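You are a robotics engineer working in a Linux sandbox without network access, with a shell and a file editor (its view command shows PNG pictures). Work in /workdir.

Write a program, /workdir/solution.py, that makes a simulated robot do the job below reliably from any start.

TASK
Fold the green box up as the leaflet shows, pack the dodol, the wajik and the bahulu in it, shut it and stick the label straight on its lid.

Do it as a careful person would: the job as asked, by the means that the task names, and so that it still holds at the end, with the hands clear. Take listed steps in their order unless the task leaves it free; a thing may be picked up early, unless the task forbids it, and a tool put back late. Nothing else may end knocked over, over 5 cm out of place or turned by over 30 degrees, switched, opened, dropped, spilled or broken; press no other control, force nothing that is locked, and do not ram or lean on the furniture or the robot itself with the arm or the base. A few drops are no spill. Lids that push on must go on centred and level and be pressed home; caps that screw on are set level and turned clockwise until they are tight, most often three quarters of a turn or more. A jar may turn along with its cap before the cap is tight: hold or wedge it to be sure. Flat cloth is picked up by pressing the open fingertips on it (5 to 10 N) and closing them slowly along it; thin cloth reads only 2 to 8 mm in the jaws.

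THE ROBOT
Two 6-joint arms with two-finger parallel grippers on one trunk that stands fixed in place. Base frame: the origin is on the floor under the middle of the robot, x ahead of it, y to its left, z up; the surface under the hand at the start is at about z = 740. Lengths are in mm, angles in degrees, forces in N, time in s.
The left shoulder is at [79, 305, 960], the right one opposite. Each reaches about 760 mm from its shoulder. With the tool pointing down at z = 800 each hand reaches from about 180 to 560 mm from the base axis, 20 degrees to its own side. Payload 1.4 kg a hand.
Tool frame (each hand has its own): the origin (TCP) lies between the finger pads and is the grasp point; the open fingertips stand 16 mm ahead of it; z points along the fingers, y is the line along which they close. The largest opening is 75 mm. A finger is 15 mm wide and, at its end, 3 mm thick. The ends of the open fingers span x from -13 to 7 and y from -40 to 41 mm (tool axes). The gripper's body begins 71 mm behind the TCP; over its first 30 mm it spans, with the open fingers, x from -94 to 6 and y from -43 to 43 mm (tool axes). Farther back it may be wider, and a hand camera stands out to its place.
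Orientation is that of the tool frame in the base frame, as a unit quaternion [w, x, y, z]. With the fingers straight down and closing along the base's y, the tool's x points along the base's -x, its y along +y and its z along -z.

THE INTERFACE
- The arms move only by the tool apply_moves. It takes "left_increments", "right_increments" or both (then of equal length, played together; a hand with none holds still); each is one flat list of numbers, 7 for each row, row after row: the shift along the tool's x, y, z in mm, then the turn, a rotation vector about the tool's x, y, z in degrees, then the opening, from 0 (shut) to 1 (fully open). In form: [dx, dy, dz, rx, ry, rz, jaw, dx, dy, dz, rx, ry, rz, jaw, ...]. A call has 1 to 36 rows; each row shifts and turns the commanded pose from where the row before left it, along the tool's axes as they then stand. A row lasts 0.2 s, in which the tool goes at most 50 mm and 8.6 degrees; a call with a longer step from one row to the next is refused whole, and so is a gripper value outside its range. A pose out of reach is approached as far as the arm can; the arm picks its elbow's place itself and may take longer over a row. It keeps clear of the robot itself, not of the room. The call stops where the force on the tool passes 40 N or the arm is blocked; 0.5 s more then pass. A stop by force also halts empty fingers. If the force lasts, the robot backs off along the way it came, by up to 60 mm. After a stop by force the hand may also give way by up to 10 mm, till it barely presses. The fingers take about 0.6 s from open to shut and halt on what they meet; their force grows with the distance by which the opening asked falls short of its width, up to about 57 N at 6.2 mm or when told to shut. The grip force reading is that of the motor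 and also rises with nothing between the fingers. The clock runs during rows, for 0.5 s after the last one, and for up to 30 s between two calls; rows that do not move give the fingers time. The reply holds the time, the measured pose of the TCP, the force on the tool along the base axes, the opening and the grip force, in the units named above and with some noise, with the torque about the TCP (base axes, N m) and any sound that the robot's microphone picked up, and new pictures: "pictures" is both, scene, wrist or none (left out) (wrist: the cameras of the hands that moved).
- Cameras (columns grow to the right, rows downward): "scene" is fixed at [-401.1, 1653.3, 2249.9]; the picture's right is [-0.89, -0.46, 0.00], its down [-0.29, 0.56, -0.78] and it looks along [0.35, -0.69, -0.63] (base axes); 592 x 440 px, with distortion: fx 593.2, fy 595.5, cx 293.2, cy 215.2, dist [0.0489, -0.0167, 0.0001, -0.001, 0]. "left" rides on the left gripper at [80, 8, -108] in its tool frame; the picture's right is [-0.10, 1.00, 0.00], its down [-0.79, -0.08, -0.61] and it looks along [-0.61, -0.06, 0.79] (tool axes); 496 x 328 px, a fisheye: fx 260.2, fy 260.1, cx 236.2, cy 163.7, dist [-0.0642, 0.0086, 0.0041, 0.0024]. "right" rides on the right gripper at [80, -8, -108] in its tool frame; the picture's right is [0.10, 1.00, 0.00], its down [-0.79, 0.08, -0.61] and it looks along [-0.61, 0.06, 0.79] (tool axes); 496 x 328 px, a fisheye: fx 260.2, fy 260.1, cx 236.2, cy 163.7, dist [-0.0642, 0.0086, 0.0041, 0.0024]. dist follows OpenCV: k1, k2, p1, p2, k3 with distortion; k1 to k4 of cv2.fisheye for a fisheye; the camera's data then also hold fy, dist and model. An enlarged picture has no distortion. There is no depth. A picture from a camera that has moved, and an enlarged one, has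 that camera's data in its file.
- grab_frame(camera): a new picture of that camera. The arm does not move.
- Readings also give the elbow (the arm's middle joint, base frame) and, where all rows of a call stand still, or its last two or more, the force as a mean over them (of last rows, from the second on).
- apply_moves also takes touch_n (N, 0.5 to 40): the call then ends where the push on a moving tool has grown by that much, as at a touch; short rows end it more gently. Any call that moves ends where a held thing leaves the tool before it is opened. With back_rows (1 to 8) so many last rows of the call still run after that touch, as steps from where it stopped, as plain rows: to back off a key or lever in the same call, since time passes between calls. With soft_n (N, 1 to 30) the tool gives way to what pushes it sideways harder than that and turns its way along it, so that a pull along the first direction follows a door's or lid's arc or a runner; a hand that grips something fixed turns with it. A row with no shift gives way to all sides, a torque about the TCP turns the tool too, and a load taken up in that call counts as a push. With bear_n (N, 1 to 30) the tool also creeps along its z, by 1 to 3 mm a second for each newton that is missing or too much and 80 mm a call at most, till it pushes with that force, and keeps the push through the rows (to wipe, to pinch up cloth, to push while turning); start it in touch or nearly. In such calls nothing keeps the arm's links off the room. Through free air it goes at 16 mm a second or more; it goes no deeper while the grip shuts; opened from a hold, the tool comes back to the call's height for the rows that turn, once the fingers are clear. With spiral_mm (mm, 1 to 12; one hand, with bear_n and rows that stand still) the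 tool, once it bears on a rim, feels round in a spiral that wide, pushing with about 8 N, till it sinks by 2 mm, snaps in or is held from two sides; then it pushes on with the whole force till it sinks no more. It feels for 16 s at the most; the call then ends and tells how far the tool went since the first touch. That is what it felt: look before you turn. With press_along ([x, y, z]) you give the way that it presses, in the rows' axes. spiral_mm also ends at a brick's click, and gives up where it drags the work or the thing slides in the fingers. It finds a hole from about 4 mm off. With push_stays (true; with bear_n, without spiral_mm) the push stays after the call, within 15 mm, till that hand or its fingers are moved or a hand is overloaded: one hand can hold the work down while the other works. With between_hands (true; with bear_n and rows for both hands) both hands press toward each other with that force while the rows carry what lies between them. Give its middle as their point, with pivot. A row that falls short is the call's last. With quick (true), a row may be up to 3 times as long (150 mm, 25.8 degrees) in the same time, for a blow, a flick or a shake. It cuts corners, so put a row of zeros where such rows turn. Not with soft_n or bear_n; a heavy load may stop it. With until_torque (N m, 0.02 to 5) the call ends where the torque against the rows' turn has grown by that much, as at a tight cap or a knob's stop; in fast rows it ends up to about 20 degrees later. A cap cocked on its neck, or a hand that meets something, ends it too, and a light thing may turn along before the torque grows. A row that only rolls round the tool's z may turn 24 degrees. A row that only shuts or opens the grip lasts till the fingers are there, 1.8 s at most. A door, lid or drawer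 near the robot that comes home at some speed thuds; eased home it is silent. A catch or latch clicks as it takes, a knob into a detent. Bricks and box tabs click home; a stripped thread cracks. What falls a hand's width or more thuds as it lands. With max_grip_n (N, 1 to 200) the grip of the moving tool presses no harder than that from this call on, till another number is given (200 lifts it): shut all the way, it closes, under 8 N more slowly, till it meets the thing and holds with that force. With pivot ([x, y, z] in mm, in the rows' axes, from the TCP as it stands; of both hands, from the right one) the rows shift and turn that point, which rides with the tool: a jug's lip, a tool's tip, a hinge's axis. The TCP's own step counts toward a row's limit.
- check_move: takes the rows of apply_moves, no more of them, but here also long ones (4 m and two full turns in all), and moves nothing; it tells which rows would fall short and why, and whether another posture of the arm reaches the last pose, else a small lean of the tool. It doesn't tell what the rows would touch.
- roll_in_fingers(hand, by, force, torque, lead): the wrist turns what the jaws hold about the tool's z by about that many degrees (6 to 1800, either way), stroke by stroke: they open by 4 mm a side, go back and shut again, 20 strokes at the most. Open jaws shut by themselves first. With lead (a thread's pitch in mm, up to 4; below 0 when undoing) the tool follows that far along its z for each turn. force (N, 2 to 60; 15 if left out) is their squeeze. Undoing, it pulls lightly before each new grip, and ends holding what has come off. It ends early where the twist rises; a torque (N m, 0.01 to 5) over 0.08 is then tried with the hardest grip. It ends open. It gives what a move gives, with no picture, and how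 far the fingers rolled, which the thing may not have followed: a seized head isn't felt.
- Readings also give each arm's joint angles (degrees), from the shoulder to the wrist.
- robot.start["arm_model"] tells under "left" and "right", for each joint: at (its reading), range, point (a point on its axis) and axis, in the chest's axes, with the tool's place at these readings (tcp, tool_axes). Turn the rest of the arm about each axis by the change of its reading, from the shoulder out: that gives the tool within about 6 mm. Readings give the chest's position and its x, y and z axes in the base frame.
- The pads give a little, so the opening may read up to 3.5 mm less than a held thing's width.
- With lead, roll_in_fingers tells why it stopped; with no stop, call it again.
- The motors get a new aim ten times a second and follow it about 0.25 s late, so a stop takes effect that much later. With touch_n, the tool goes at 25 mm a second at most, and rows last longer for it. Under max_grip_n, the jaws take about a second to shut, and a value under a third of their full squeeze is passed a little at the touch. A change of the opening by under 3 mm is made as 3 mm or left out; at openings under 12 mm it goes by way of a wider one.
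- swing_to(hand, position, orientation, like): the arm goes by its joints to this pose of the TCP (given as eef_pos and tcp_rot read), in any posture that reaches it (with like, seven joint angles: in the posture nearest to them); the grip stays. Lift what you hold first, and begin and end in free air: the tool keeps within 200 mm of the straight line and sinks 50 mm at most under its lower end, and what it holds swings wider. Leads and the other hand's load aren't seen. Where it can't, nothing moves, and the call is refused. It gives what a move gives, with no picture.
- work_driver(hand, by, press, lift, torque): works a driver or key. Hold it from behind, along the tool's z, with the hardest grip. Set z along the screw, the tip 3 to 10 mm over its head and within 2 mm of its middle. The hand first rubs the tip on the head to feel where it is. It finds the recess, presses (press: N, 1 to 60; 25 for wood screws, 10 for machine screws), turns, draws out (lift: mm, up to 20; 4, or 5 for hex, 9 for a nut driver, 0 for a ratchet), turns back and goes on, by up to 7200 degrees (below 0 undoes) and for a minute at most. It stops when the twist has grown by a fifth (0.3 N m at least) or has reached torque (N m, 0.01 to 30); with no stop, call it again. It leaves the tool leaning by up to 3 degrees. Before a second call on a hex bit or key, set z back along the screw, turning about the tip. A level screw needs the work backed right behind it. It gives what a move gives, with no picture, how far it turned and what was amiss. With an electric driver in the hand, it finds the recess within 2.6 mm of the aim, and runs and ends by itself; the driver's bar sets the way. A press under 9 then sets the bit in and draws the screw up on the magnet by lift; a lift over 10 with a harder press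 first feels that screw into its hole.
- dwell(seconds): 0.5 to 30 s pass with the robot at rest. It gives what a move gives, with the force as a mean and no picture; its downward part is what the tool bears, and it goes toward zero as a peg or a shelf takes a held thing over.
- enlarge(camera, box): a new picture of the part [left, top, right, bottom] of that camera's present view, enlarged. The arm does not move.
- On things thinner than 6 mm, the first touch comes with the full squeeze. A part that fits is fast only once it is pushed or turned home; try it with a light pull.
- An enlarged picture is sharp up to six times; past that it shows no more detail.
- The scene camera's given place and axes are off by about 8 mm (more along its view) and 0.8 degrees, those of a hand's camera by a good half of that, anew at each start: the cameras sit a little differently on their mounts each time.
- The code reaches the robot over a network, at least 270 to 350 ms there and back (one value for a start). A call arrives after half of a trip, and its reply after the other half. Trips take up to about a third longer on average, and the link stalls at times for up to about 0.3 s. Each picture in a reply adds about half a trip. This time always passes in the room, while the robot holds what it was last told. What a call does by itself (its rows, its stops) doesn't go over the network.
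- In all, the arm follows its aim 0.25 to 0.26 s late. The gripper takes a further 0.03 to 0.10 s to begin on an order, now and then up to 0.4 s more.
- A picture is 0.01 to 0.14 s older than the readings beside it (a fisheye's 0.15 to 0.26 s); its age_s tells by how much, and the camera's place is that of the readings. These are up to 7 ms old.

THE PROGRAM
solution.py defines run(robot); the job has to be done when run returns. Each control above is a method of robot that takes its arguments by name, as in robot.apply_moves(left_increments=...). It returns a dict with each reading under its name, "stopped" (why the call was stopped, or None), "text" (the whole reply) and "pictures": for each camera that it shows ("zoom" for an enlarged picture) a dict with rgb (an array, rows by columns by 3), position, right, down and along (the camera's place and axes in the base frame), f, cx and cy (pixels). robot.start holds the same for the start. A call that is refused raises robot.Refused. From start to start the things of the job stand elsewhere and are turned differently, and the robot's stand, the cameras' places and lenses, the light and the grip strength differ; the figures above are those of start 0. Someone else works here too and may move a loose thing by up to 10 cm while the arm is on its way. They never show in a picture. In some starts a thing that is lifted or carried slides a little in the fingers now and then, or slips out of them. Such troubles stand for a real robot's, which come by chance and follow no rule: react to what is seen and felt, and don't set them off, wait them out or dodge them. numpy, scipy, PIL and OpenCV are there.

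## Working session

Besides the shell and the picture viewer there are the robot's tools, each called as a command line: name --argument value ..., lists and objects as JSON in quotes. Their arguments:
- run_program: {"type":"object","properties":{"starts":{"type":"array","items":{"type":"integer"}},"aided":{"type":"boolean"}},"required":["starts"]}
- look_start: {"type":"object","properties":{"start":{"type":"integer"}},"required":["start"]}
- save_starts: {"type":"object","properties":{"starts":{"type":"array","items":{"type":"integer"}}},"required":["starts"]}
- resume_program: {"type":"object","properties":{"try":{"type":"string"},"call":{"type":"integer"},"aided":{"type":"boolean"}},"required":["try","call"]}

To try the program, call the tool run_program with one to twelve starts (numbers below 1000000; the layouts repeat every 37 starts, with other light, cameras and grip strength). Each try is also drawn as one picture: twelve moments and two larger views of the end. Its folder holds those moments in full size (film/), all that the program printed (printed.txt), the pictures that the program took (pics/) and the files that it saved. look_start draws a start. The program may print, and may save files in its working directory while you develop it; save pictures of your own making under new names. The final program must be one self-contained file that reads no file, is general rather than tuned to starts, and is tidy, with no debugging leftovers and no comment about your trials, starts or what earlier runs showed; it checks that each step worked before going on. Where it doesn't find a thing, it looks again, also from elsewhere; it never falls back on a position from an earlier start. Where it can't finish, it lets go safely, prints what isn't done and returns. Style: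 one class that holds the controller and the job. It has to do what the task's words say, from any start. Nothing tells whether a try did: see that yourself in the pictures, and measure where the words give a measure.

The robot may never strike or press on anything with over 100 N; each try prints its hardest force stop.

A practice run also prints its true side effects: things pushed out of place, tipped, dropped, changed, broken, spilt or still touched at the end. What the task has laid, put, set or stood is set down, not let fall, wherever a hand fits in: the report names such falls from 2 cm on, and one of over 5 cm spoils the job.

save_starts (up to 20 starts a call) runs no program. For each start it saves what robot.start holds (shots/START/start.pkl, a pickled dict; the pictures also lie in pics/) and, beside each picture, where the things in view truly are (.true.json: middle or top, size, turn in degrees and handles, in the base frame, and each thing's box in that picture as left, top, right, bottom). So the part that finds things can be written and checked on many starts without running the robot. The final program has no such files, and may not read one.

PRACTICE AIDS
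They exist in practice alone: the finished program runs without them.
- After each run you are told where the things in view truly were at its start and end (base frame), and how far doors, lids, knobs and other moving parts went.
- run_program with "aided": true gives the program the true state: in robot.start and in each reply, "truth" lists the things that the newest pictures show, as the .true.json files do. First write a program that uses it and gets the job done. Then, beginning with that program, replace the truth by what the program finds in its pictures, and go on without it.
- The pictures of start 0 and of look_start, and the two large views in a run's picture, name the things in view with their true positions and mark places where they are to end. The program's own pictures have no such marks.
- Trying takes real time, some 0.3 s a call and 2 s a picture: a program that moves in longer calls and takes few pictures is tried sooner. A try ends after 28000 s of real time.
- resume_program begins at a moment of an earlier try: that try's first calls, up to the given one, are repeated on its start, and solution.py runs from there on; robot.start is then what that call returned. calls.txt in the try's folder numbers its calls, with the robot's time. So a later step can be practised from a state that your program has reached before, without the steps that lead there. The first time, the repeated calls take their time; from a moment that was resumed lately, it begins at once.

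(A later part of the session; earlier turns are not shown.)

View /workdir/v/a.png

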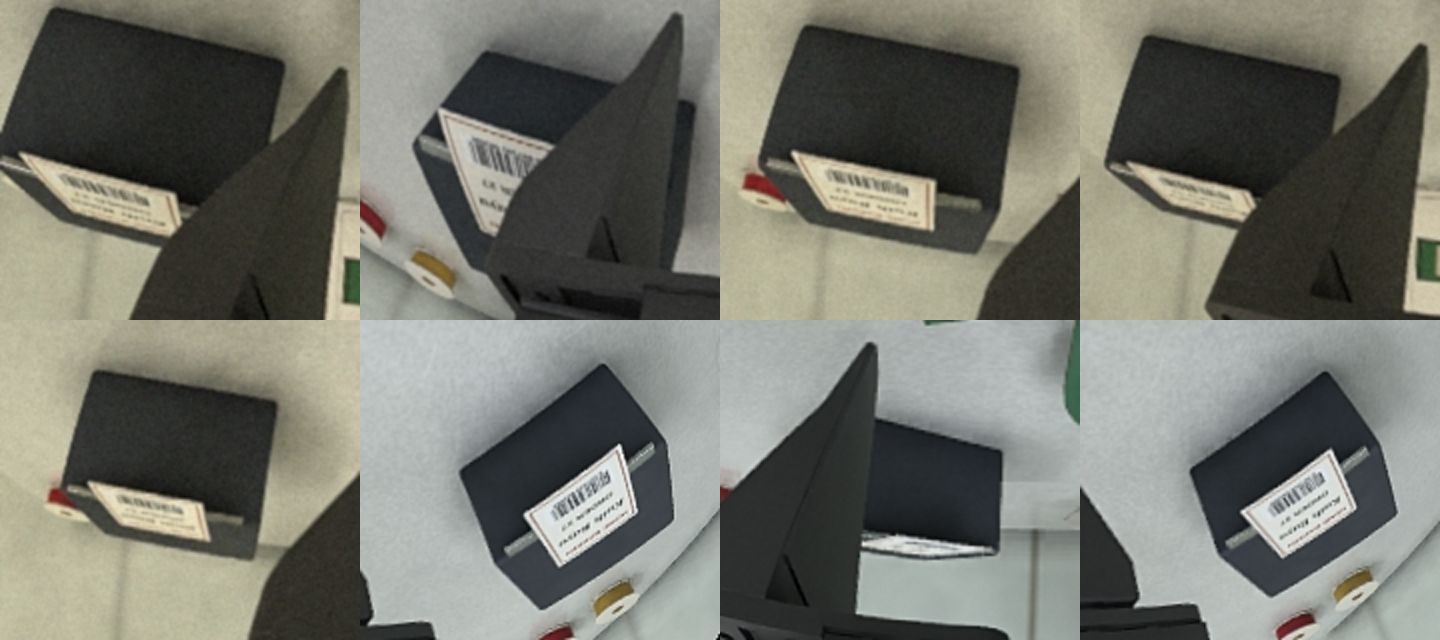

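```bash
cd /workdir && cat > m4.py <<'E'
import re,glob
key={'front':'fw','tuck':'tf','left wing':'lllw','right wing':'rlw','left inner':'liw','right inner':'riw'}
key['left wing']='llw'
for f in sorted(glob.glob('runs/024_*/out.txt')):
    for b in re.split(r'(?m)^(?==== )',open(f).read())[1:]:
        m=re.match(r'=== (fold|push) ([a-z ]+?)( \d+)? by',b)
        if not m or m[2] not in key: continue
        k=key[m[2]]; L=[(re.match(r'\[\d+\] (\w+)',l)[1],re.search(r't=([\d.]+)',l)[1],dict(re.findall(r' ([a-z]+)=(-?[\d.]+)',l))) for l in b.split('\n') if re.match(r'\[\d+\] ',l)]
        if len(L)<3: continue
        ex=['lfe','rfe'] if k=='fw' else [k[0]+'wt'] if 'iw' in k else []
        print(f[14:-8],m[1],m[2],m[3],' '.join(f"{p[:2]}@{float(t)-float(L[0][1]):.0f}:{float(d.get(k,0)):.0f}"+''.join(f"/{float(d.get(e,0)):.0f}" for e in ex) for p,t,d in L))
E
python3 m4.py
```

```text
19 fold right inner  115 pi@0:22/-2 ov@2:10/-4 ba@3:14/-3 le@6:22/-1
19 fold left inner  115 pi@0:77/10 ov@2:95/15 ba@4:88/-1 le@6:50/2
19 fold right inner  115 pi@0:70/12 ov@2:88/28 ba@3:75/13 le@6:46/10
21 fold left inner  115 pi@0:69/13 ov@2:106/9 ba@3:84/5 le@6:53/1
22 fold left inner  115 pi@0:70/12 ov@2:106/9 ba@3:84/5 le@6:53/1
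22 fold right inner  115 pi@0:64/13 ov@2:96/12 ba@3:75/6 le@6:49/1
22 push left wing None fi@0:122 se@1:143 th@3:168 le@22:102
22 fold right wing  110 pi@0:89 ov@2:111 ba@3:91 le@6:56
22 push right wing None fi@0:124 se@1:140 th@2:157 le@22:84
22 fold tuck  110 pi@0:0 ov@2:0 ba@3:0 le@6:0
8 fold left inner  115 pi@0:68/12 ov@2:106/8 ba@3:84/3 le@6:54/1
8 fold right inner  115 pi@0:66/13 ov@2:102/11 ba@3:79/6 le@6:52/1
8 fold front  92 pi@0:90/0/0 ov@1:91/0/0 ba@2:81/0/0 le@5:48/0/0
8 push front None fi@0:53/0/0 se@1:53/0/0 th@2:53/0/0 le@32:53/0/0
8 push front None fi@0:54/0/0 se@1:54/0/0 th@3:54/0/0 le@32:54/0/0
8 push front None fi@0:125/0/0 se@1:136/-2/-2 th@2:143/-16/-16
8 push front None fi@0:141/-15/-15 se@1:144/-22/-22 th@2:149/-35/-35 le@32:95/-40/-40
8 fold left wing  152 pi@0:88 ov@3:126 ba@21:91 le@24:77
8 fold left wing  152 pi@0:90 ov@3:152 ba@21:90 le@24:90
8 fold tuck  110 pi@0:78 ov@2:110 ba@4:90 le@6:56
8 push tuck None fi@0:129 se@2:143 th@3:161 le@22:79
9 fold left inner  115 pi@0:62/14 ov@2:90/21 ba@3:70/12 le@6:46/7
9 fold tuck  152 pi@0:6 ov@3:1 ba@21:1 le@24:15
9 fold left wing  152 pi@0:90 ov@3:152 ba@21:91 le@24:90
9 fold tuck  152 pi@0:91 ov@3:157 ba@21:98 le@24:94
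9 push front None fi@0:46/1/0 se@1:46/1/0 th@3:46/1/0 le@32:46/1/0
```

```bash
cd /workdir && grep -A22 -m1 "passed its limit" runs/024_start8/out.txt | grep -v look | cut -c1-150 | head -14; cat > m5.py <<'E'
from vw import *
ims=[]
for n in (9,22,21,8,19):
    p,V=load(f'runs/024_start{n}'); fin=[v for v in V if v['n']<=38][-1]['learnt']
    for h in HANDS:
        W=[]; C={}
        for v in V:
            if v['n']>38 or v['h']!=h: continue
            view=setup(p,v,fin); px=view.rgb[::4,::4].reshape(-1,3); W.append(np.median(px[px.min(1)>np.percentile(px.min(1),60)],0))
            for k in ('dodol','wajik','bahulu','label'):
                t=v['truth'].get(k)
                if not t: continue
                c=view.camera; M=planar(*t['centre'][:2],t['yaw'],758 if k!='label' else 815); l=carry(inv(p.eye(view))@M,[(0,33,0),(0,-33,0),(0,0,0)]); u=project(c,l)
                if (l[:,2]>0).all() and ((u>10)&(u<(480,300))).all() and p.free_pixels(view)[u[:,1].astype(int),u[:,0].astype(int)].all():
                    C.setdefault(k,[]).append(view.rgb[u[:2,1].astype(int),u[:2,0].astype(int)])
                    if norm(l[2])<300 and len(ims)<24 and k!='label' and np.random.rand()<.5: ims.append(cv2.resize(cv2.getRectSubPix(c['rgb'],(110,110),tuple(u[2])),None,fx=1.6,fy=1.6,interpolation=cv2.INTER_CUBIC))
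        w=np.median(W,0); print(n,h,w,np.std(W,0),{k[0]:(len(c),(np.median(np.vstack(c),0)/w*100).round()) for k,c in C.items()})
save('a',ims,8)
E
python3 m5.py | sed 's/array//g'
```

```text
9 left [215.6 206.9 178.1] [22.6 22.6 20.3] {'d': (4, ([102.,  99.,  99.], dtype=float32)), 'w': (3, ([108.,  94.,  45.], dtype=float32)), 'l': (3, ([77., 76., 78.], dtype=float32)), 'b': (1, ([92., 60., 60.], dtype=float32))}
9 right [193.9 189.3 166. ] [11.2 11.4 10.6] {'d': (5, ([94., 90., 89.], dtype=float32)), 'w': (3, ([104.,  90.,  51.], dtype=float32)), 'l': (1, ([94., 93., 97.], dtype=float32)), 'b': (1, ([77., 52., 52.], dtype=float32))}
22 left [169.4 183.1 178.2] [15.7 17.1 15.9] {'w': (5, ([116.,  96.,  36.], dtype=float32)), 'l': (6, ([105., 101., 102.], dtype=float32)), 'd': (1, ([40., 25., 18.], dtype=float32)), 'b': (3, ([94., 29., 29.], dtype=float32))}
22 right [177.1 183.3 179.1] [11.1 11.5 12.5] {'w': (4, ([105.,  87.,  32.], dtype=float32)), 'b': (5, ([81., 28., 28.], dtype=float32)), 'd': (7, ([52., 41., 37.], dtype=float32)), 'l': (2, ([105., 103., 103.], dtype=float32))}
21 left [181.3 172.5 155.4] [9.8 9.7 7.9] {'d': (1, ([39., 24., 16.], dtype=float32)), 'w': (2, ([109.,  90.,  34.], dtype=float32)), 'b': (3, ([86., 35., 34.], dtype=float32)), 'l': (6, ([110., 105., 105.], dtype=float32))}
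21 right [174.3 175.1 164.7] [10.3 10.5  9.6] {'d': (4, ([45., 31., 22.], dtype=float32)), 'b': (4, ([74., 32., 31.], dtype=float32)), 'l': (3, ([104.,  97.,  96.], dtype=float32)), 'w': (2, ([105.,  87.,  45.], dtype=float32))}
8 left [210.2 209.7 183.6] [21.5 22.8 20.5] {'w': (2, ([116.,  99.,  35.], dtype=float32)), 'b': (3, ([83., 37., 38.], dtype=float32)), 'l': (5, ([91., 89., 89.], dtype=float32)), 'd': (3, ([51., 33., 29.], dtype=float32))}
8 right [182.3 176.5 152.3] [21.3 20.6 19.1] {'d': (3, ([47., 33., 28.], dtype=float32)), 'w': (5, ([109.,  91.,  36.], dtype=float32)), 'b': (3, ([66., 26., 23.], dtype=float32)), 'l': (4, ([88., 85., 86.], dtype=float32))}
19 left [169.3 169.4 153.6] [16.8 18.2 18.3] {'w': (3, ([108.,  87.,  48.], dtype=float32)), 'd': (2, ([111., 106., 106.], dtype=float32)), 'b': (3, ([99., 61., 60.], dtype=float32)), 'l': (3, ([88., 84., 84.], dtype=float32))}
19 right [177.5 181.2 167. ] [30.9 29.1 27.7] {'d': (5, ([96., 92., 92.], dtype=float32)), 'w': (6, ([100.,  87.,  42.], dtype=float32)), 'b': (4, ([87., 61., 61.], dtype=float32)), 'l': (1, ([81., 79., 81.], dtype=float32))}
```

View /workdir/v/a.png

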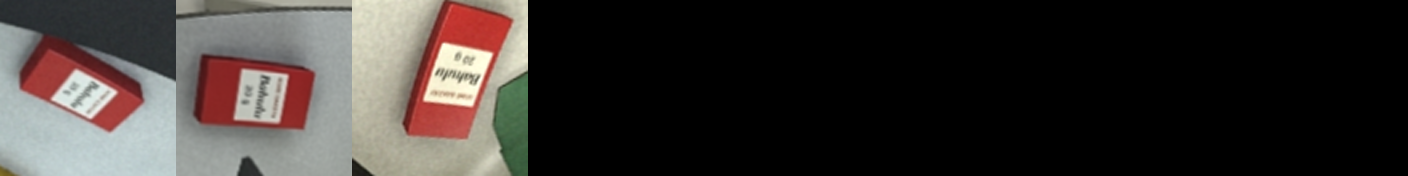

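```bash
cd /workdir
cat > src/25_things.py <<'E'

    # ---------------------------------------------------------------- seeing the other things

    def footprints(self, view, mask, heights):
        """For each whole blob of a mask: the rectangle (pose, sides) of a block between two heights, and the blob."""
        eye, whole = self.eye(view), cv2.erode(view.free, np.ones((5, 5), np.uint8), borderValue=0)
        for blob in cv2.findContours(mask.astype(np.uint8), cv2.RETR_EXTERNAL, cv2.CHAIN_APPROX_NONE)[0]:
            ways = rays(view.camera, blob[:, 0]) @ eye[:3, :3].T
            if len(blob) < 50 or ways[:, 2].max() > -0.12 or whole[blob[:, 0, 1], blob[:, 0, 0]].mean() < 0.95:
                continue
            cuts = [cv2.convexHull(np.float32(eye[:2, 3] + ways[:, :2] / ways[:, 2:] * (TABLE + z - eye[2, 3]))) for z in heights]
            area, cut = cv2.intersectConvexConvex(*cuts) if len(cuts) > 1 else (999, cuts[0])
            if area > 500:
                middle, sides, yaw = cv2.minAreaRect(cut)
                yield planar(*middle, yaw + 90 * (sides[0] > sides[1])), np.sort(sides), cv2.convexHull(blob)

    def notice(self, view):
        """Notes the sweets, the feeder and the label that a view shows whole. Returns their names."""
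        a, found = self.arms[view.hand], {}
        red, green, blue = np.moveaxis(view.rgb / a.white, -1, 0)
        level = np.percentile(np.minimum(red, blue), 85)
        hue = (green - blue) / np.maximum(red - blue, 1e-3)
        warm = (red - blue > 0.26 * red + 0.02) & (red > green)
        dark = (green < 0.45 * level) & (green < 1.2 * red + 0.02) & ~warm

        def best(name, mask, heights, size):
            mask = cv2.morphologyEx(np.uint8(mask) * view.free, cv2.MORPH_OPEN, np.ones((2, 2), np.uint8))
            options = []
            for place, sides, blob in self.footprints(view, cv2.morphologyEx(mask, cv2.MORPH_CLOSE, np.ones((7, 7), np.uint8)), heights):
                far = norm(place[:3, 3] - self.eye(view)[:3, 3])
                off = abs(sides - size).max() / (0.05 * size[1] + 0.012 * far)
                if off < 1 and far < 700 and self.table_edge < place[0, 3] < self.table_edge + 620:
                    options.append((off, far, place, blob))
            if options:
                found[name] = min(options, key=lambda option: option[0])[1:]

        for name, (low, high) in SWEETS.items():
            best(name, warm & (hue > low) & (hue < high), (0, SWEET[2]), SWEET[:2])
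        best("feeder", dark, (0, FEEDER[2]), FEEDER[:2])
        if "feeder" in found:
            far, feeder, blob = found["feeder"]
            inside = cv2.fillConvexPoly(np.zeros_like(view.free), blob, 1) * (green > 0.55 * level)
            inside = cv2.morphologyEx(cv2.morphologyEx(inside, cv2.MORPH_CLOSE, np.ones((3, 3), np.uint8)),
                                      cv2.MORPH_OPEN, np.ones((7, 7), np.uint8))
            for place, sides, _ in self.footprints(view, inside, FEEDER[2:]):
                turns = np.round(heading(pose(aimed(Z, (inv(place) @ feeder)[:3, 3]))) / 90)
                wide, long = sides[::-1] if turns % 2 == 0 else sides
                if abs(wide - LABEL[0]) < 5 and 45 < long < LABEL[1] + 6:
                    found["label"] = far, place @ planar(0, 0, 90 * turns - 90, FEEDER[2]) @ shift(0, (long - LABEL[1]) / 2, 0)
        for name, (far, place, *_) in found.items():
            old_far, old = self.things.get(name, (999, np.eye(4)))
            if far < max(old_far, 330) or name in SWEETS and norm(old[:3, 3] - place[:3, 3]) > 0.04 * far:
                self.things[name] = far, place
        return found

    def find_table_edge(self, views):
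        """The x of the table's near edge: a step in colour along y at which all the views agree."""
        xs = np.arange(100.0, 330, 2)
        grid = np.stack(np.meshgrid(xs, np.arange(-560.0, 560, 8), [TABLE], indexing="ij"), -1)[:, :, 0]
        total, count = 0, 0
        for view in views:
            local = carry(inv(self.eye(view)), grid)
            pixels = project(view.camera, local).astype(np.float32)
            rgb, free = (cv2.remap(image, pixels[..., 0], pixels[..., 1], cv2.INTER_LINEAR)
                         for image in (view.rgb / self.arms[view.hand].white, view.free))
            plain = (free > 0) & (unit(local)[..., 2] > 0.55) & (rgb.min(-1) > 0.7 * rgb.max(-1)) & (rgb[..., 1] > 0.4)
            both = plain[4:] & (free[:-4] > 0) & (rgb[:-4, :, 1] < 1.2 * rgb[:-4, :, 0] + 0.02)
            steps = np.minimum(norm(rgb[4:] - rgb[:-4]), 0.15) * both
            total, count = total + steps, count + both
        return xs[2:-2], (total.sum(1) / (count.sum(1) + 60))
E
python3 - <<'E'
import re
s=open('/workdir/src/00_head.py').read()
s=s.replace('''def camera_pose(camera):''','''def rays(camera, pixels):
    """The ways in which a fisheye sees these pixels, in its own frame."""
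    angles = np.arange(90.0)
    offs = (project(camera, np.c_[sin(angles), 0 * angles, cos(angles)])[:, 0] - camera["cx"]) / camera["f"]
    flat = (pixels - np.array([camera["cx"], camera["cy"]])) / (camera["f"], camera["fy"])
    angles = np.interp(norm(flat), offs, angles)
    return np.c_[unit(flat) * sin(angles)[:, None], cos(angles)]


def camera_pose(camera):''')
open('/workdir/src/00_head.py','w').write(s)
s=open('/workdir/src/01_const.py').read()
s=s.replace('''# The left gripper's outline''','''# The sweets in the order of packing, with the hues of their wrappers (0 is red, 1 yellow), and the things' sizes.
SWEETS = {"dodol": (0.15, 0.55), "wajik": (0.55, 1.0), "bahulu": (-0.3, 0.15)}
SWEET, FEEDER, LABEL = np.array([46.0, 85, 18]), np.array([118.0, 120, 75]), np.array([60.0, 80])

# The left gripper's outline''')
open('/workdir/src/01_const.py','w').write(s)
s=open('/workdir/src/10_arm.py').read()
s=s.replace("        self.sweets = {}\n","        self.things = {}\n")
open('/workdir/src/10_arm.py','w').write(s)
E
cat > m6.py <<'E'
from vw import *
import collections
for n in (9,22,21,8,19):
    p,V=load(f'runs/024_start{n}'); last=[v for v in V if v['n']<=38][-1]; fin=last['learnt']; p.table_edge=100
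    t=last['truth']['green box']; off=planar(*last['box'][0])@inv(planar(*t['centre'][:2],t['yaw']))
    views=[setup(p,v,fin) for v in V if v['n']<=38]
    for w in views: w.free=p.free_pixels(w)
    for h in HANDS:
        px=np.vstack([w.rgb[::6,::6].reshape(-1,3) for w in views if w.hand==h]); p.arms[h].white=np.median(px[px.min(1)>np.percentile(px.min(1),60)],0)
    xs,sc=p.find_table_edge(views); print(n,'edge',xs[sc.argmax()],(sc[::3]*100).round().astype(int))
    E=collections.defaultdict(list); t0=time.time()
    for v in V[:70]:
        w=setup(p,v,fin); w.free=p.free_pixels(w)
        for k,(far,M,*_) in p.notice(w).items():
            t=v['truth'].get(k if k!='feeder' else 'label')
            if not t: E[k].append((far,*M[:2,3],0,v['n'])); continue
            T=off@planar(*t['centre'][:2],t['yaw'])@shift(0,42.5*(k=='feeder'),0); d=inv(T)@M; m={'feeder':90,'label':360}.get(k,180)
            E[k].append((far,*d[:2,3],(heading(d)+m/2)%m-m/2,v['n']))
    print(f'{(time.time()-t0)/70:.3f}s')
    for k,e in E.items():
        e=np.array(e); print('  ',k,len(e),'calib',(e[:,4]<=38).sum(),'med',np.median(e[:,:4],0),'sd',e[:,1:4].std(0),'worst',e[norm(e[:,1:4]-np.median(e[:,1:4],0)).argmax()])
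E
python3 m6.py
```

```text
9 edge 130.0 [ 5  5  6  8  9 10  8  7  6  7  8  9  9  8  6  7  7  6  5  4  4  4  4  3  3  4  4  4  4  2  2  2  3  3  4  4  4]
0.019s
   dodol 12 calib 8 med [413.2  -3.2   0.4   0.4] sd [3.7 3.1 0.8] worst [399.1 -11.1  -3.4   0.6 197. ]
   bahulu 19 calib 4 med [308.4  -4.9   0.9   0.9] sd [4.7 3.7 0.9] worst [686.6 -21.    8.7  -0.4 178. ]
   wajik 21 calib 5 med [494.7   5.9  -3.3   0.5] sd [5.9 5.  1.7] worst [618.2  10.8 -15.6  -2.6  49. ]
22 edge 220.0 [6 5 5 7 7 7 6 5 5 4 4 4 4 4 4 4 4 4 5 8 7 6 7 6 5 4 3 4 3 3 3 3 3 3 3 3 4]
0.016s
   wajik 20 calib 8 med [463.7   3.1  -9.    0.3] sd [2.2 4.4 0.9] worst [398.8   2.    2.    0.8  11. ]
   bahulu 16 calib 4 med [310.6  -1.1   4.1   0.2] sd [2.  3.4 0.4] worst [474.2  -3.1  13.5  -0.2 197. ]
   dodol 5 calib 5 med [387.6   0.2   3.    0.7] sd [4.2 1.8 0.4] worst [492.2   9.2   5.9   0.2  32. ]
   feeder 4 calib 1 med [653.   -2.6  29.2   0.2] sd [4.9 4.6 1.6] worst [622.8   4.5  19.2  -1.3   5. ]
21 edge 186.0 [ 7  8  8  8  5  4  4  5  5  3  3  4  4 12 13  7  5  5  4  5  5  4  4  4  3  3  3  4  4  3  3  3  3  3  3  3  3]
0.012s
   wajik 6 calib 4 med [423.5  -2.8  -5.3   0.1] sd [2.  1.6 0.4] worst [415.6  -3.2  -1.3   0.6   0. ]
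   bahulu 6 calib 5 med [510.3  -4.1   3.6  -0.6] sd [7.3 2.5 0.5] worst [591.4 -23.    6.6  -0.8  40. ]
   dodol 2 calib 2 med [506.8  -2.3  -6.   -0.2] sd [2.3 2.2 0.8] worst [538.7  -4.5  -8.2  -1.    0. ]
   feeder 2 calib 2 med [584.9   7.8   9.4   0.7] sd [5.7 3.7 1.1] worst [643.7  13.4   5.6  -0.4  17. ]
8 edge 190.0 [ 5  6  9  8  6  5  6  7  6  4  4  3  4  6 11 10  6  6  5  5  5  5  5  5  5  4  5  5  5  5  4  4  4  4  4  4  4]
0.017s
   wajik 9 calib 5 med [593.2   3.    8.4  -0. ] sd [3.1 4.1 1.2] worst [593.2   0.8  16.9   3.  166. ]
   bahulu 16 calib 6 med [336.    2.2  -1.7  -0.2] sd [2.6 1.9 0.7] worst [356.8   8.2  -1.   -0.2 166. ]
   dodol 14 calib 3 med [292.4  -0.7   3.6  -0.3] sd [1.4 2.2 0.4] worst [403.1   3.7  -1.8  -0.8   9. ]
   feeder 5 calib 1 med [546.2   3.    8.7  -0.8] sd [7.7 5.2 0.9] worst [586.1  15.5  20.5   0.3 140. ]
19 edge 218.0 [ 6  6  6  5  4  5  4  5  4  3  3  3  3  3  4  4  4  5 10 12  9  5  3  3  2  2  2  3  2  2  2  2  2  2  2  2  3]
0.018s
   wajik 24 calib 9 med [563.9   7.3 -10.    0.4] sd [6.3 8.1 1.7] worst [642.1  20.7 -29.3   0.5  80. ]
   bahulu 21 calib 4 med [386.5  -2.4  -7.    1. ] sd [3.6 8.4 2.8] worst [552.7  -9.  -33.4   1.4 173. ]
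   dodol 12 calib 2 med [362.4   7.4   2.8  -0.1] sd [1.9 1.9 0.4] worst [368.5   3.1   5.7  -0.1   7. ]
   feeder 1 calib 0 med [440.3  -2.5  11.2   0.9] sd [0. 0. 0.] worst [440.3  -2.5  11.2   0.9 101. ]
```

```bash
cd /workdir && cat > m7.py <<'E'
from vw import *
ims=[]
for n in (9,22,21,8,19):
    p,V=load(f'runs/024_start{n}'); last=[v for v in V if v['n']<=38][-1]; fin=last['learnt']
    grid=np.stack(np.meshgrid(np.arange(330.,80,-2),np.arange(480.,-480,-2),[TABLE],indexing='ij'),-1)[:,:,0]; R=[]
    for v in V:
        if v['n']>38: break
        w=setup(p,v,fin); l=carry(inv(p.eye(w)),grid); px=project(w.camera,l).astype(np.float32)
        fr=(cv2.remap(p.free_pixels(w),px[...,0],px[...,1],cv2.INTER_NEAREST)>0)&(unit(l)[...,2]>.55); im=cv2.remap(w.camera['rgb'],px[...,0],px[...,1],cv2.INTER_LINEAR)*fr[...,None]
        R.append(((im[30:80].min(-1)>80).sum()+2*(im[80:].min(-1)>80).sum(),im))
    R.sort(key=lambda r:-r[0]); ims+=[R[k][1] for k in (0,2,5)]
save('a',ims,3)
E
python3 m7.py
```

```text
(no output)
```

View /workdir/v/a.png

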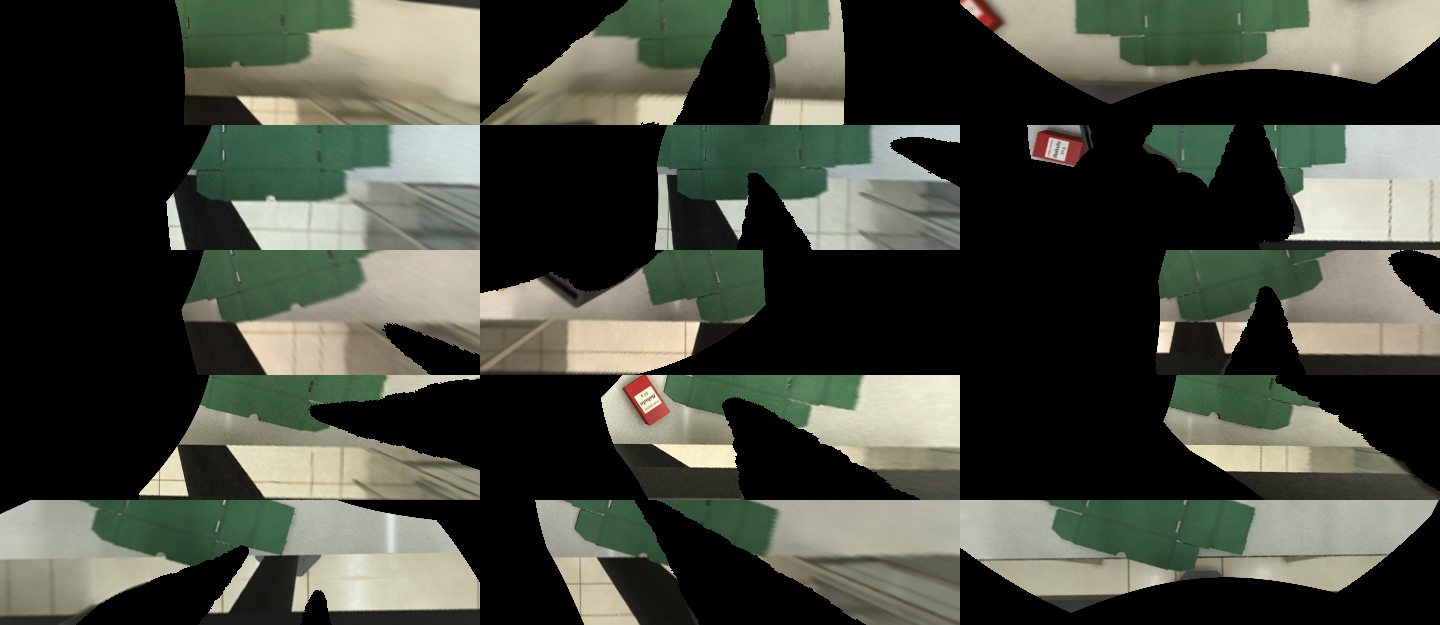

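```bash
cd /workdir && python3 - <<'E'
s=open('/workdir/src/25_things.py').read()
i=s.index('    def find_table_edge')
s=s[:i]+'''    def find_table_edge(self, views):
        """The x of the table's near edge: where most views show the plain top ending, on the way to the robot."""
        floor = carry(self.box, np.c_[self.panels["floor"].outline, np.zeros(4)])
        xs, votes = np.arange(min(floor[:, 0].min(), 330) + 50, 90, -2), 0
        for view in views:
            local = carry(inv(self.eye(view)), np.stack(np.meshgrid(xs, np.arange(-400.0, 400, 8), [TABLE]), -1)[:, :, 0])
            pixels = project(view.camera, local).astype(np.float32)
            rgb, free = (cv2.remap(image, pixels[..., 0], pixels[..., 1], cv2.INTER_LINEAR)
                         for image in (view.rgb / self.arms[view.hand].white, view.free))
            free = (free > 0) & (unit(local)[..., 2] > 0.55)
            steps = norm(rgb[:, 3:] - rgb[:, :-3]) > 0.07
            plain = (free & (rgb.min(-1) > np.maximum(0.8 * rgb.max(-1), 0.4)))[:, :-3] & ~steps
            run = np.lib.stride_tricks.sliding_window_view(plain[:, :-4], 10, 1).all(-1)
            coloured = rgb.min(-1) < 0.65 * rgb.max(-1) - 0.03
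            votes = votes + (run & steps[:, 10:-3] & (free & ~coloured)[:, 16:]).sum(0)
        votes = np.convolve(votes, np.ones(5), "same")
        return xs[13 + votes.argmax()] if votes.max() > 40 else xs[0] - 50, votes
'''
open('/workdir/src/25_things.py','w').write(s)
s=open('m6.py').read()
s=s.replace("xs,sc=p.find_table_edge(views); print(n,'edge',xs[sc.argmax()],(sc[::3]*100).round().astype(int))","p.box_places=last['box']; x,sc=p.find_table_edge(views); print(n,'edge',x,sc[::4].astype(int)); continue")
open('m6b.py','w').write(s)
E
python3 m6b.py
```

```text
9 edge 189.9097907113167 [  0   6  12  16  12  18  42  59  74  67  93 108 119  87  75  68  26  37  68  42  14   4   5   4]
22 edge 219.7770283379084 [  8  11  28  12  64  50 142  68   2  10  16  22  33  28  42  91  47  80 108  60  18  30]
21 edge 189.07712575450836 [ 23  28  11   7  13  28  43  47  46  71  83 269  47   1   1  12  80  39  49  92  74  48   6]
8 edge 192.58704321401672 [ 14  13  18  19  21  20  21  29  42  58  74  76  74 108 152 175   3   1  13  46 112  65  26  53  62   5   0]
19 edge 218.97729530415523 [  4   9   2   7  12   9 159 273 118   0   1  12  15  20  27  13 140  44  65  29 110  64  62]
```

```bash
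cd /workdir && python3 - <<'E'
s=open('/workdir/src/25_things.py').read()
s=s.replace('''            local = carry(inv(self.eye(view)), np.stack(np.meshgrid(xs,''','''            eye = self.eye(view)
            past_plate = (xs + np.outer((PLATE[0][2] - TABLE, PLATE[1][2] - TABLE), eye[0, 3] - xs) / (eye[2, 3] - TABLE)).min(0)
            local = carry(inv(eye), np.stack(np.meshgrid(xs,''')
s=s.replace("free = (free > 0) & (unit(local)[..., 2] > 0.55)\n","free = (free > 0) & (unit(local)[..., 2] > 0.55) & (past_plate > PLATE[1][0] + 18)\n")
open('/workdir/src/25_things.py','w').write(s)
E
python3 m6b.py
```

```text
9 edge 189.9097907113167 [  0   6  12  16  12  18  42  59  74  67  93 108 119  87  75  68  26  26  68  42  14   4   4   3]
22 edge 219.7770283379084 [  4   7  16  12  64  50 142  68   2  10  16  22  33  28  19  12  11  24  49  43  17   6]
21 edge 189.07712575450836 [  3   9  11   7   9  28  43  47  46  71  83 269  47   1   1   5  21   6  49  92  66  48   6]
8 edge 192.58704321401672 [ 14  13  18  19  21  20  21  29  38  58  74  76  74 108 152 175   3   1  13  46  83  53  26  53  62   5   0]
19 edge 218.97729530415523 [  4   9   2   6  11   9 139 257 118   0   1  12  13  18  25  10  15  17   6   3   4  19  14]
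```

```bash
cd /workdir && python3 - <<'E'
s=open('/workdir/src/25_things.py').read()
s=s.replace("steps = norm(rgb[:, 3:] - rgb[:, :-3]) > 0.07","steps = norm(cv2.blur(rgb[:, 3:] - rgb[:, :-3], (1, 3)))")
s=s.replace("[:, :-3] & ~steps","[:, :-3] & (steps < 0.07)").replace("run & steps[:, 10:-3] &","run & (steps[:, 12:-1] > 0.12) &")
open('/workdir/src/25_things.py','w').write(s)
E
python3 m6b.py
```

```text
9 edge 143.9097907113167 [ 3 36 26 18  8 11 64 34 54 54 20 10 13 13  9 16 19 61 96 49  2  1  0  6]
22 edge 223.7770283379084 [  5   3  29  16 182  58 313  62   5  29  26  29  22  47  17  16  21  42  80  59  10   1]
21 edge 189.07712575450836 [  5  17  16   6   5   7   1   0   7   6 195 774  96   1   6  40  54   9 117 242 136 113   4]
8 edge 192.58704321401672 [ 10  16  17   4  13  16  16  16  10  10  12   2 107 132 465 532   7   2  22 127 216 110  49 147 110   0   0]
19 edge 222.97729530415523 [ 11  15  15   7   9  10 455 483 123   0   1  34  25  45  37  38  30  31  15   6   8  42  13]
```

```bash
cd /workdir && python3 - <<'E'
import re,glob
for f in sorted(glob.glob('runs/024_*/out.txt')):
    B=re.split(r'(?m)^(?==== )',open(f).read())[1:]
    for i,b in enumerate(B):
        if re.search('passed its limit|blocked',b):
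            print(f[14:-8],b.split('\n')[0][:40],re.search(r'STOPPED (.{60})',b)[1])
            if 'push' in b[:12]:
                for c in B[i:i+3]:
                    for l in c.split('\n'):
                        if re.match(r'\[\d+\] (first|near|pinch|third)',l): print('     ',' '.join(re.sub(r'(?<=\d)\.\d?','',l).split())[:170])
E
```

```text
21 === lever right inner by right t=90.9 co stopped in row 1 (right hand): the force on the tool passed 
21 === fold front 110 by right t=305.7 cost stopped in row 8 (right hand): the force on the tool passed 
8 === push front by right t=457.4 cost -60 stopped in row 6 (left hand): the arm was blocked (hand on s
      [195] first x10 t=497 | l tip[-47 -12 38] err[-1 23 -6] F[ 0 -4 1] w0 | r tip[115 32 2] err[-0 -7 -0] F[ 0 3 28] w69 B406,47,742,-106,0 fw=140 lfe=-15 rbe=0 rfe=-15 riw=5
      [197] third x00 t=499 | l tip[-47 -5 32] err[-1 8 5 ] F[-0 -5 12] w0 | r tip[114 32 2] err[-0 -7 -0] F[-0 0 29 ] w69 B406,47,741,-106,0 fw=149 lbe=0 lfe=-35 rbe=0 rfe=-35
      [207] pinch x10 t=541 | l tip[-48 -51 27] err[-2 1 -7] F[0 1 0] w2 B408,46,742,-107,0 fw=88 lbe=0 lfe=-40 liw=51 rbe=0 rfe=-40
8 === lever left wing by right t=587.8 cos stopped in row 12 (right hand): the arm was blocked (hand on
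8 === lever left wing by right t=614.9 cos stopped in row 12 (right hand): the arm was blocked; the com
9 === fold tuck 152 by left t=387.3 cost - stopped in row 10 (left hand): the arm was blocked; the comm
9 === lever left wing by right t=427.0 cos stopped in row 12 (right hand): the arm was blocked (hand on
9 === fold left wing 152 by right t=472.5  stopped in row 11 (right hand): the force on the tool passed
```

```bash
cd /workdir && python3 - <<'E'
s=open('/workdir/src/25_things.py').read()
s=s.replace("else xs[0] - 50, votes","else xs[0] - 50")
open('/workdir/src/25_things.py','w').write(s)
s=open('/workdir/src/20_vision.py').read()
s=s.replace('''        return SimpleNamespace(hand=h, camera=camera, rgb=rgb, green=rgb[..., 1] - rgb[..., 0], light=rgb.mean(2),
                               q=self.joints(h), arms={k: (self.joints(k), self.width(k)) for k in HANDS})''','''        return SimpleNamespace(hand=h, camera=camera, rgb=rgb, green=rgb[..., 1] - rgb[..., 0], light=rgb.mean(2),
                               q=self.joints(h), arms={k: (self.joints(k), self.width(k)) for k in HANDS}, balls=None)''')
s=s.replace('''        return carry(frame, np.vstack([self.true_balls(h, *view.arms[h]) for h in HANDS])), np.tile(self.radii, 2)''','''        if view.balls is None:
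            view.balls = carry(inv(self.eye(view)), np.vstack([self.true_balls(h, *view.arms[h]) for h in HANDS]))
        return carry(frame, view.balls), np.tile(self.radii, 2)''')
s=s.replace("self.arm_balls(view, eye @ inv(self.eye(view))))]","self.arm_balls(view, eye))]").replace("self.arm_balls(view, inv(self.eye(view)))","self.arm_balls(view, np.eye(4))")
s=s.replace('''    # ---------------------------------------------------------------- learning the arms
''','''    def scan(self, view, fit):
        """Tries each doubtful crease at all its angles, and fits the box anew with the best ones."""
        angles = dict(fit.angles)

        def score(name, angle):
            e = self.find_edges(view, fit.eye, {**angles, name: angle}, 3)
            return (1.7 * (e.strength > 0.14) * np.exp(-(e.off / 2.2) ** 2) - 0.7).sum() - abs(angle - self.angles[name]) / 25

        for name in (name for name, doubt in self.unsure.items() if doubt > 6 and "top" not in name):
            angles[name] = max([angles[name], *range(-75 if name == "lid" else -45, 118, 3)], key=lambda angle: score(name, angle))
        return max(fit, self.fit_box(view, fit.eye, angles, (3, 1, 0.5, 2), (4, 3, 2, 2)), key=lambda fit: fit.score)

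    # ---------------------------------------------------------------- learning the arms
''')
s=s.replace('''        if fit is None or fit.hits < 50 or fit.share < 0.45:
            return None
''','''        if fit and max(self.unsure.values()) > 6:
            fit = self.scan(view, fit)
        if fit is None or fit.hits < 50 or fit.share < 0.45:
            return None
''')
open('/workdir/src/20_vision.py','w').write(s)
E
cat > m8.py <<'E'
from vw import *
import multiprocessing as mp
def one(a):
    n,scan=a; p,V=load(f'runs/024_start{n}'); R=[]
    p.remember=lambda v,f:None
    if not scan: p.scan=lambda v,f:f
    for i,v in enumerate(V):
        if not v['guesses'][0] or v['truth']['green box']['tilt']>3 or v['truth']['green box']['centre'][2]<735: continue
        w=setup(p,v); p.looks=[SimpleNamespace(hand=h) for h in HANDS]*6; T=true_angles(p,v); t=time.time()
        names=[k for k,u in p.unsure.items() if u>6 and 'top' not in k]; f=p.look(v['h'],w,v['guesses']); t=time.time()-t
        for k in names:
            tot=lambda A:A[k]+(A[k.replace('inner','top')] if 'inner' in k else 0)
            if f is None: R.append((n,i,k,np.nan,tot(T),99,0,0,t))
            else: R.append((n,i,k,tot(f.angles),tot(T),f.doubt[k],f.seen[k].sum(),len(f.seen[k]),t))
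    return R
for scan in map(int,sys.argv[1]):
    with mp.Pool(2) as P: R=sum(P.map(one,[(n,scan) for n in (8,9,22,21,19)],1),[])
    ok=[r for r in R if r[5]<4+5*('inner' in r[2]) and r[6]>=.4*r[7]]; bad=[r for r in ok if abs(r[3]-r[4])>7]
    print('scan',scan,len(R),'accepted',len(ok),'wrong',len(bad),'none',sum(r[5]==99 for r in R),'rejected but right',sum(abs(r[3]-r[4])<7 for r in R if r not in ok),'t',np.mean([r[8] for r in R]),'med err',np.median([abs(r[3]-r[4]) for r in ok]))
    if scan: print(*[f"{r[0]}/{r[1]} {r[2]} {r[3]:.0f}({r[4]:.0f}) ~{r[5]:.1f} {r[6]}/{r[7]}" for r in bad],sep='\n')
E
OPENBLAS_NUM_THREADS=1 python3 m8.py 01
```

```text
scan 0 244 accepted 177 wrong 9 none 1 rejected but right 61 t 0.15394255860907133 med err 1.2900192261765646
scan 1 244 accepted 174 wrong 9 none 1 rejected but right 55 t 0.5347716622665281 med err 1.2833216578288322
8/45 right inner 42(51) ~8.8 6/6
8/49 right inner 44(51) ~6.7 30/31
9/46 right inner 30(37) ~7.7 9/22
22/29 left inner 45(54) ~8.8 8/8
22/34 left inner 45(53) ~8.3 10/10
22/47 right inner 42(49) ~6.6 32/35
21/25 left inner 36(29) ~7.9 26/33
19/31 left inner 34(41) ~7.2 14/14
19/35 left inner 42(51) ~7.2 10/10
```

```bash
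cd /workdir && python3 - <<'E'
s=open('m8.py').read()
s=s.replace("        names=[k","""        for h in HANDS:
            k,tp=h+' inner',h+' top'
            for A in [p.angles,*v['guesses']]:
                if k in A: a=A[k]+A.get(tp,0); A[tp]=a*a/900; A[k]=a-A[tp]
            p.unsure[tp]=min(p.unsure[tp],3)
        names=[k""")
s=s.replace("if scan: print(*[","print(*[").replace("for r in bad],sep='\\n')","for r in R if abs(r[3]-r[4])>7],sep=' | '); print('REJ',[(r[2][-4:],round(r[4]),round(r[5]),int(r[6]),r[7]) for r in R if r not in ok and abs(r[3]-r[4])<7][:60] if scan else '')")
open('m8.py','w').write(s)
E
OPENBLAS_NUM_THREADS=1 python3 m8.py 01 | tr -d "'"
```

```text
scan 0 244 accepted 178 wrong 2 none 1 rejected but right 61 t 0.16995372537706718 med err 1.2489708143270697
8/51 right inner 44(51) ~9.5 0/0 | 8/70 left wing 51(36) ~2.6 32/32 | 8/73 left wing 87(77) ~11.9 0/25 | 9/45 tuck 25(36) ~9.2 28/34 | 22/46 left wing 104(25) ~12.0 0/0 | 19/35 left inner 44(51) ~5.1 10/10
REJ 
scan 1 244 accepted 175 wrong 4 none 1 rejected but right 57 t 0.5612820953619285 med err 1.284008876377122
8/40 right inner -24(53) ~10.3 0/0 | 8/45 right inner 42(51) ~8.4 7/7 | 8/51 left inner 75(52) ~10.3 11/12 | 8/51 right inner 44(51) ~9.5 0/0 | 8/70 left wing 15(36) ~3.9 27/32 | 8/80 tuck 90(56) ~12.0 0/0 | 9/29 right inner 26(38) ~11.1 1/1 | 9/45 tuck 25(36) ~9.2 28/34 | 9/46 right inner 14(37) ~3.6 12/19 | 9/54 tuck 99(78) ~12.0 0/0 | 9/89 right front ear 42(0) ~7.0 0/0 | 22/46 left wing 104(25) ~12.0 0/0 | 21/34 front 57(32) ~12.0 0/0 | 19/33 right inner -5(21) ~10.2 6/6 | 19/35 left inner 44(51) ~5.1 10/10
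REJ [(nner, 55, 12, 0, 0), (nner, 55, 9, 6, 6), (nner, 54, 11, 3, 3), (nner, 54, 12, 1, 6), ( ear, 1, 7, 6, 7), (nner, 53, 10, 0, 0), (nner, 53, 12, 0, 0), ( ear, 0, 5, 4, 5), (nner, 52, 12, 0, 0), (nner, 52, 12, 0, 0), (nner, 52, 12, 0, 0), (wing, 77, 12, 0, 0), (nner, 39, 11, 0, 0), (nner, 38, 11, 2, 2), (nner, 38, 11, 0, 0), (nner, 38, 11, 0, 0), (nner, 38, 11, 0, 0), (nner, 38, 11, 0, 0), (nner, 38, 11, 0, 0), (nner, 37, 11, 0, 0), (tuck, 36, 6, 28, 30), (nner, 37, 11, 0, 0), (nner, 37, 11, 0, 0), ( ear, 1, 7, 0, 0), ( ear, 1, 7, 0, 0), ( ear, -1, 7, 0, 0), ( ear, 1, 5, 6, 8), ( ear, 0, 7, 0, 0), ( ear, 1, 7, 2, 2), ( ear, 0, 7, 0, 0), ( ear, 0, 7, 0, 0), (nner, 54, 12, 0, 0), (nner, 49, 10, 2, 2), (nner, 49, 10, 0, 0), (nner, 49, 10, 0, 0), (nner, 49, 10, 0, 0), (nner, 49, 10, 0, 0), (nner, 48, 10, 0, 0), (wing, 102, 12, 0, 0), (nner, 48, 4, 11, 38), ( ear, 0, 7, 1, 1), ( ear, 0, 7, 0, 0), (nner, 54, 10, 0, 0), ( ear, 0, 7, 0, 0), (nner, 53, 10, 0, 0), ( ear, 0, 7, 0, 0), ( ear, 0, 7, 0, 0), (nner, 52, 10, 0, 0), (nner, 52, 10, 0, 0), ( ear, 0, 7, 0, 0), (nner, 52, 10, 0, 0), (nner, 51, 10, 0, 0), ( ear, 0, 7, 0, 0), (nner, 51, 10, 0, 0), ( ear, 0, 4, 5, 5), (nner, 51, 10, 0, 0), (nner, 42, 11, 0, 0)]
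```

```bash
cd /workdir && python3 - <<'E'
s=open('/workdir/src/20_vision.py').read()
i=s.index('    def scan(self'); j=s.index('    # ---------------------------------------------------------------- learning the arms')
s=s[:i]+'''    def scan(self, view, fit, name):
        """Tries a crease at all its angles, and fits the box anew with the best one."""
        def score(angle):
            e = self.find_edges(view, fit.eye, {**fit.angles, name: angle}, 3)
            return (1.7 * (e.strength > 0.14) * np.exp(-(e.off / 2.2) ** 2) - 0.7).sum()

        best = max(range(-75 if name == "lid" else -45, 115, 3), key=score)
        new = self.fit_box(view, fit.eye, {**fit.angles, name: best}, (3, 1, 0.5, 2), (4, 3, 2, 2))
        return new if new.score > fit.score + 8 and new.seen[name].sum() > max(9, 0.6 * len(new.seen[name])) else fit

'''+s[j:]
s=s.replace('''        if fit and max(self.unsure.values()) > 6:
            fit = self.scan(view, fit)
        if fit is None or fit.hits < 50 or fit.share < 0.45:
''','''        for name, doubt in self.unsure.items() if fit and known else ():
            if doubt > 2 and "top" not in name and fit.seen[name].sum() < 0.5 * len(fit.seen[name]) - 2:
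                fit = self.scan(view, fit, name)
        if fit is None or fit.hits < 50 or fit.share < 0.45:
''')
open('/workdir/src/20_vision.py','w').write(s)
s=open('m8.py').read()
s=s.replace("p.scan=lambda v,f:f","p.scan=lambda v,f,n:f").replace("if scan else '')","if 0 else '')").replace("if not v['guesses'][0] or","if max(v['unsure'].values())<6 or")
open('m8.py','w').write(s)
E
OPENBLAS_NUM_THREADS=1 python3 m8.py 01 | tr -d "'"
```

```text
scan 0 361 accepted 233 wrong 2 none 1 rejected but right 119 t 0.1265896766799969 med err 1.1430824202698382
8/35 left inner 47(54) ~12.0 0/0 | 8/50 right inner 44(51) ~9.5 0/0 | 8/51 right inner 44(51) ~9.5 0/0 | 8/70 left wing 51(36) ~2.6 32/32 | 8/73 left wing 87(77) ~11.9 0/25 | 9/45 tuck 25(36) ~9.2 28/34 | 9/47 right inner 30(37) ~11.1 0/0 | 22/30 left inner 46(54) ~11.8 0/0 | 22/46 left wing 104(25) ~12.0 0/0 | 19/35 left inner 44(51) ~5.1 10/10
REJ 
scan 1 361 accepted 233 wrong 2 none 1 rejected but right 119 t 0.14523070802979193 med err 1.1430824202698382
8/35 left inner 47(54) ~12.0 0/0 | 8/50 right inner 44(51) ~9.5 0/0 | 8/51 right inner 44(51) ~9.5 0/0 | 8/70 left wing 51(36) ~2.6 32/32 | 8/73 left wing 87(77) ~11.9 0/25 | 9/45 tuck 25(36) ~9.2 28/34 | 9/47 right inner 30(37) ~11.1 0/0 | 22/30 left inner 46(54) ~11.8 0/0 | 22/46 left wing 104(25) ~12.0 0/0 | 19/35 left inner 44(51) ~5.1 10/10
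REJ 
```

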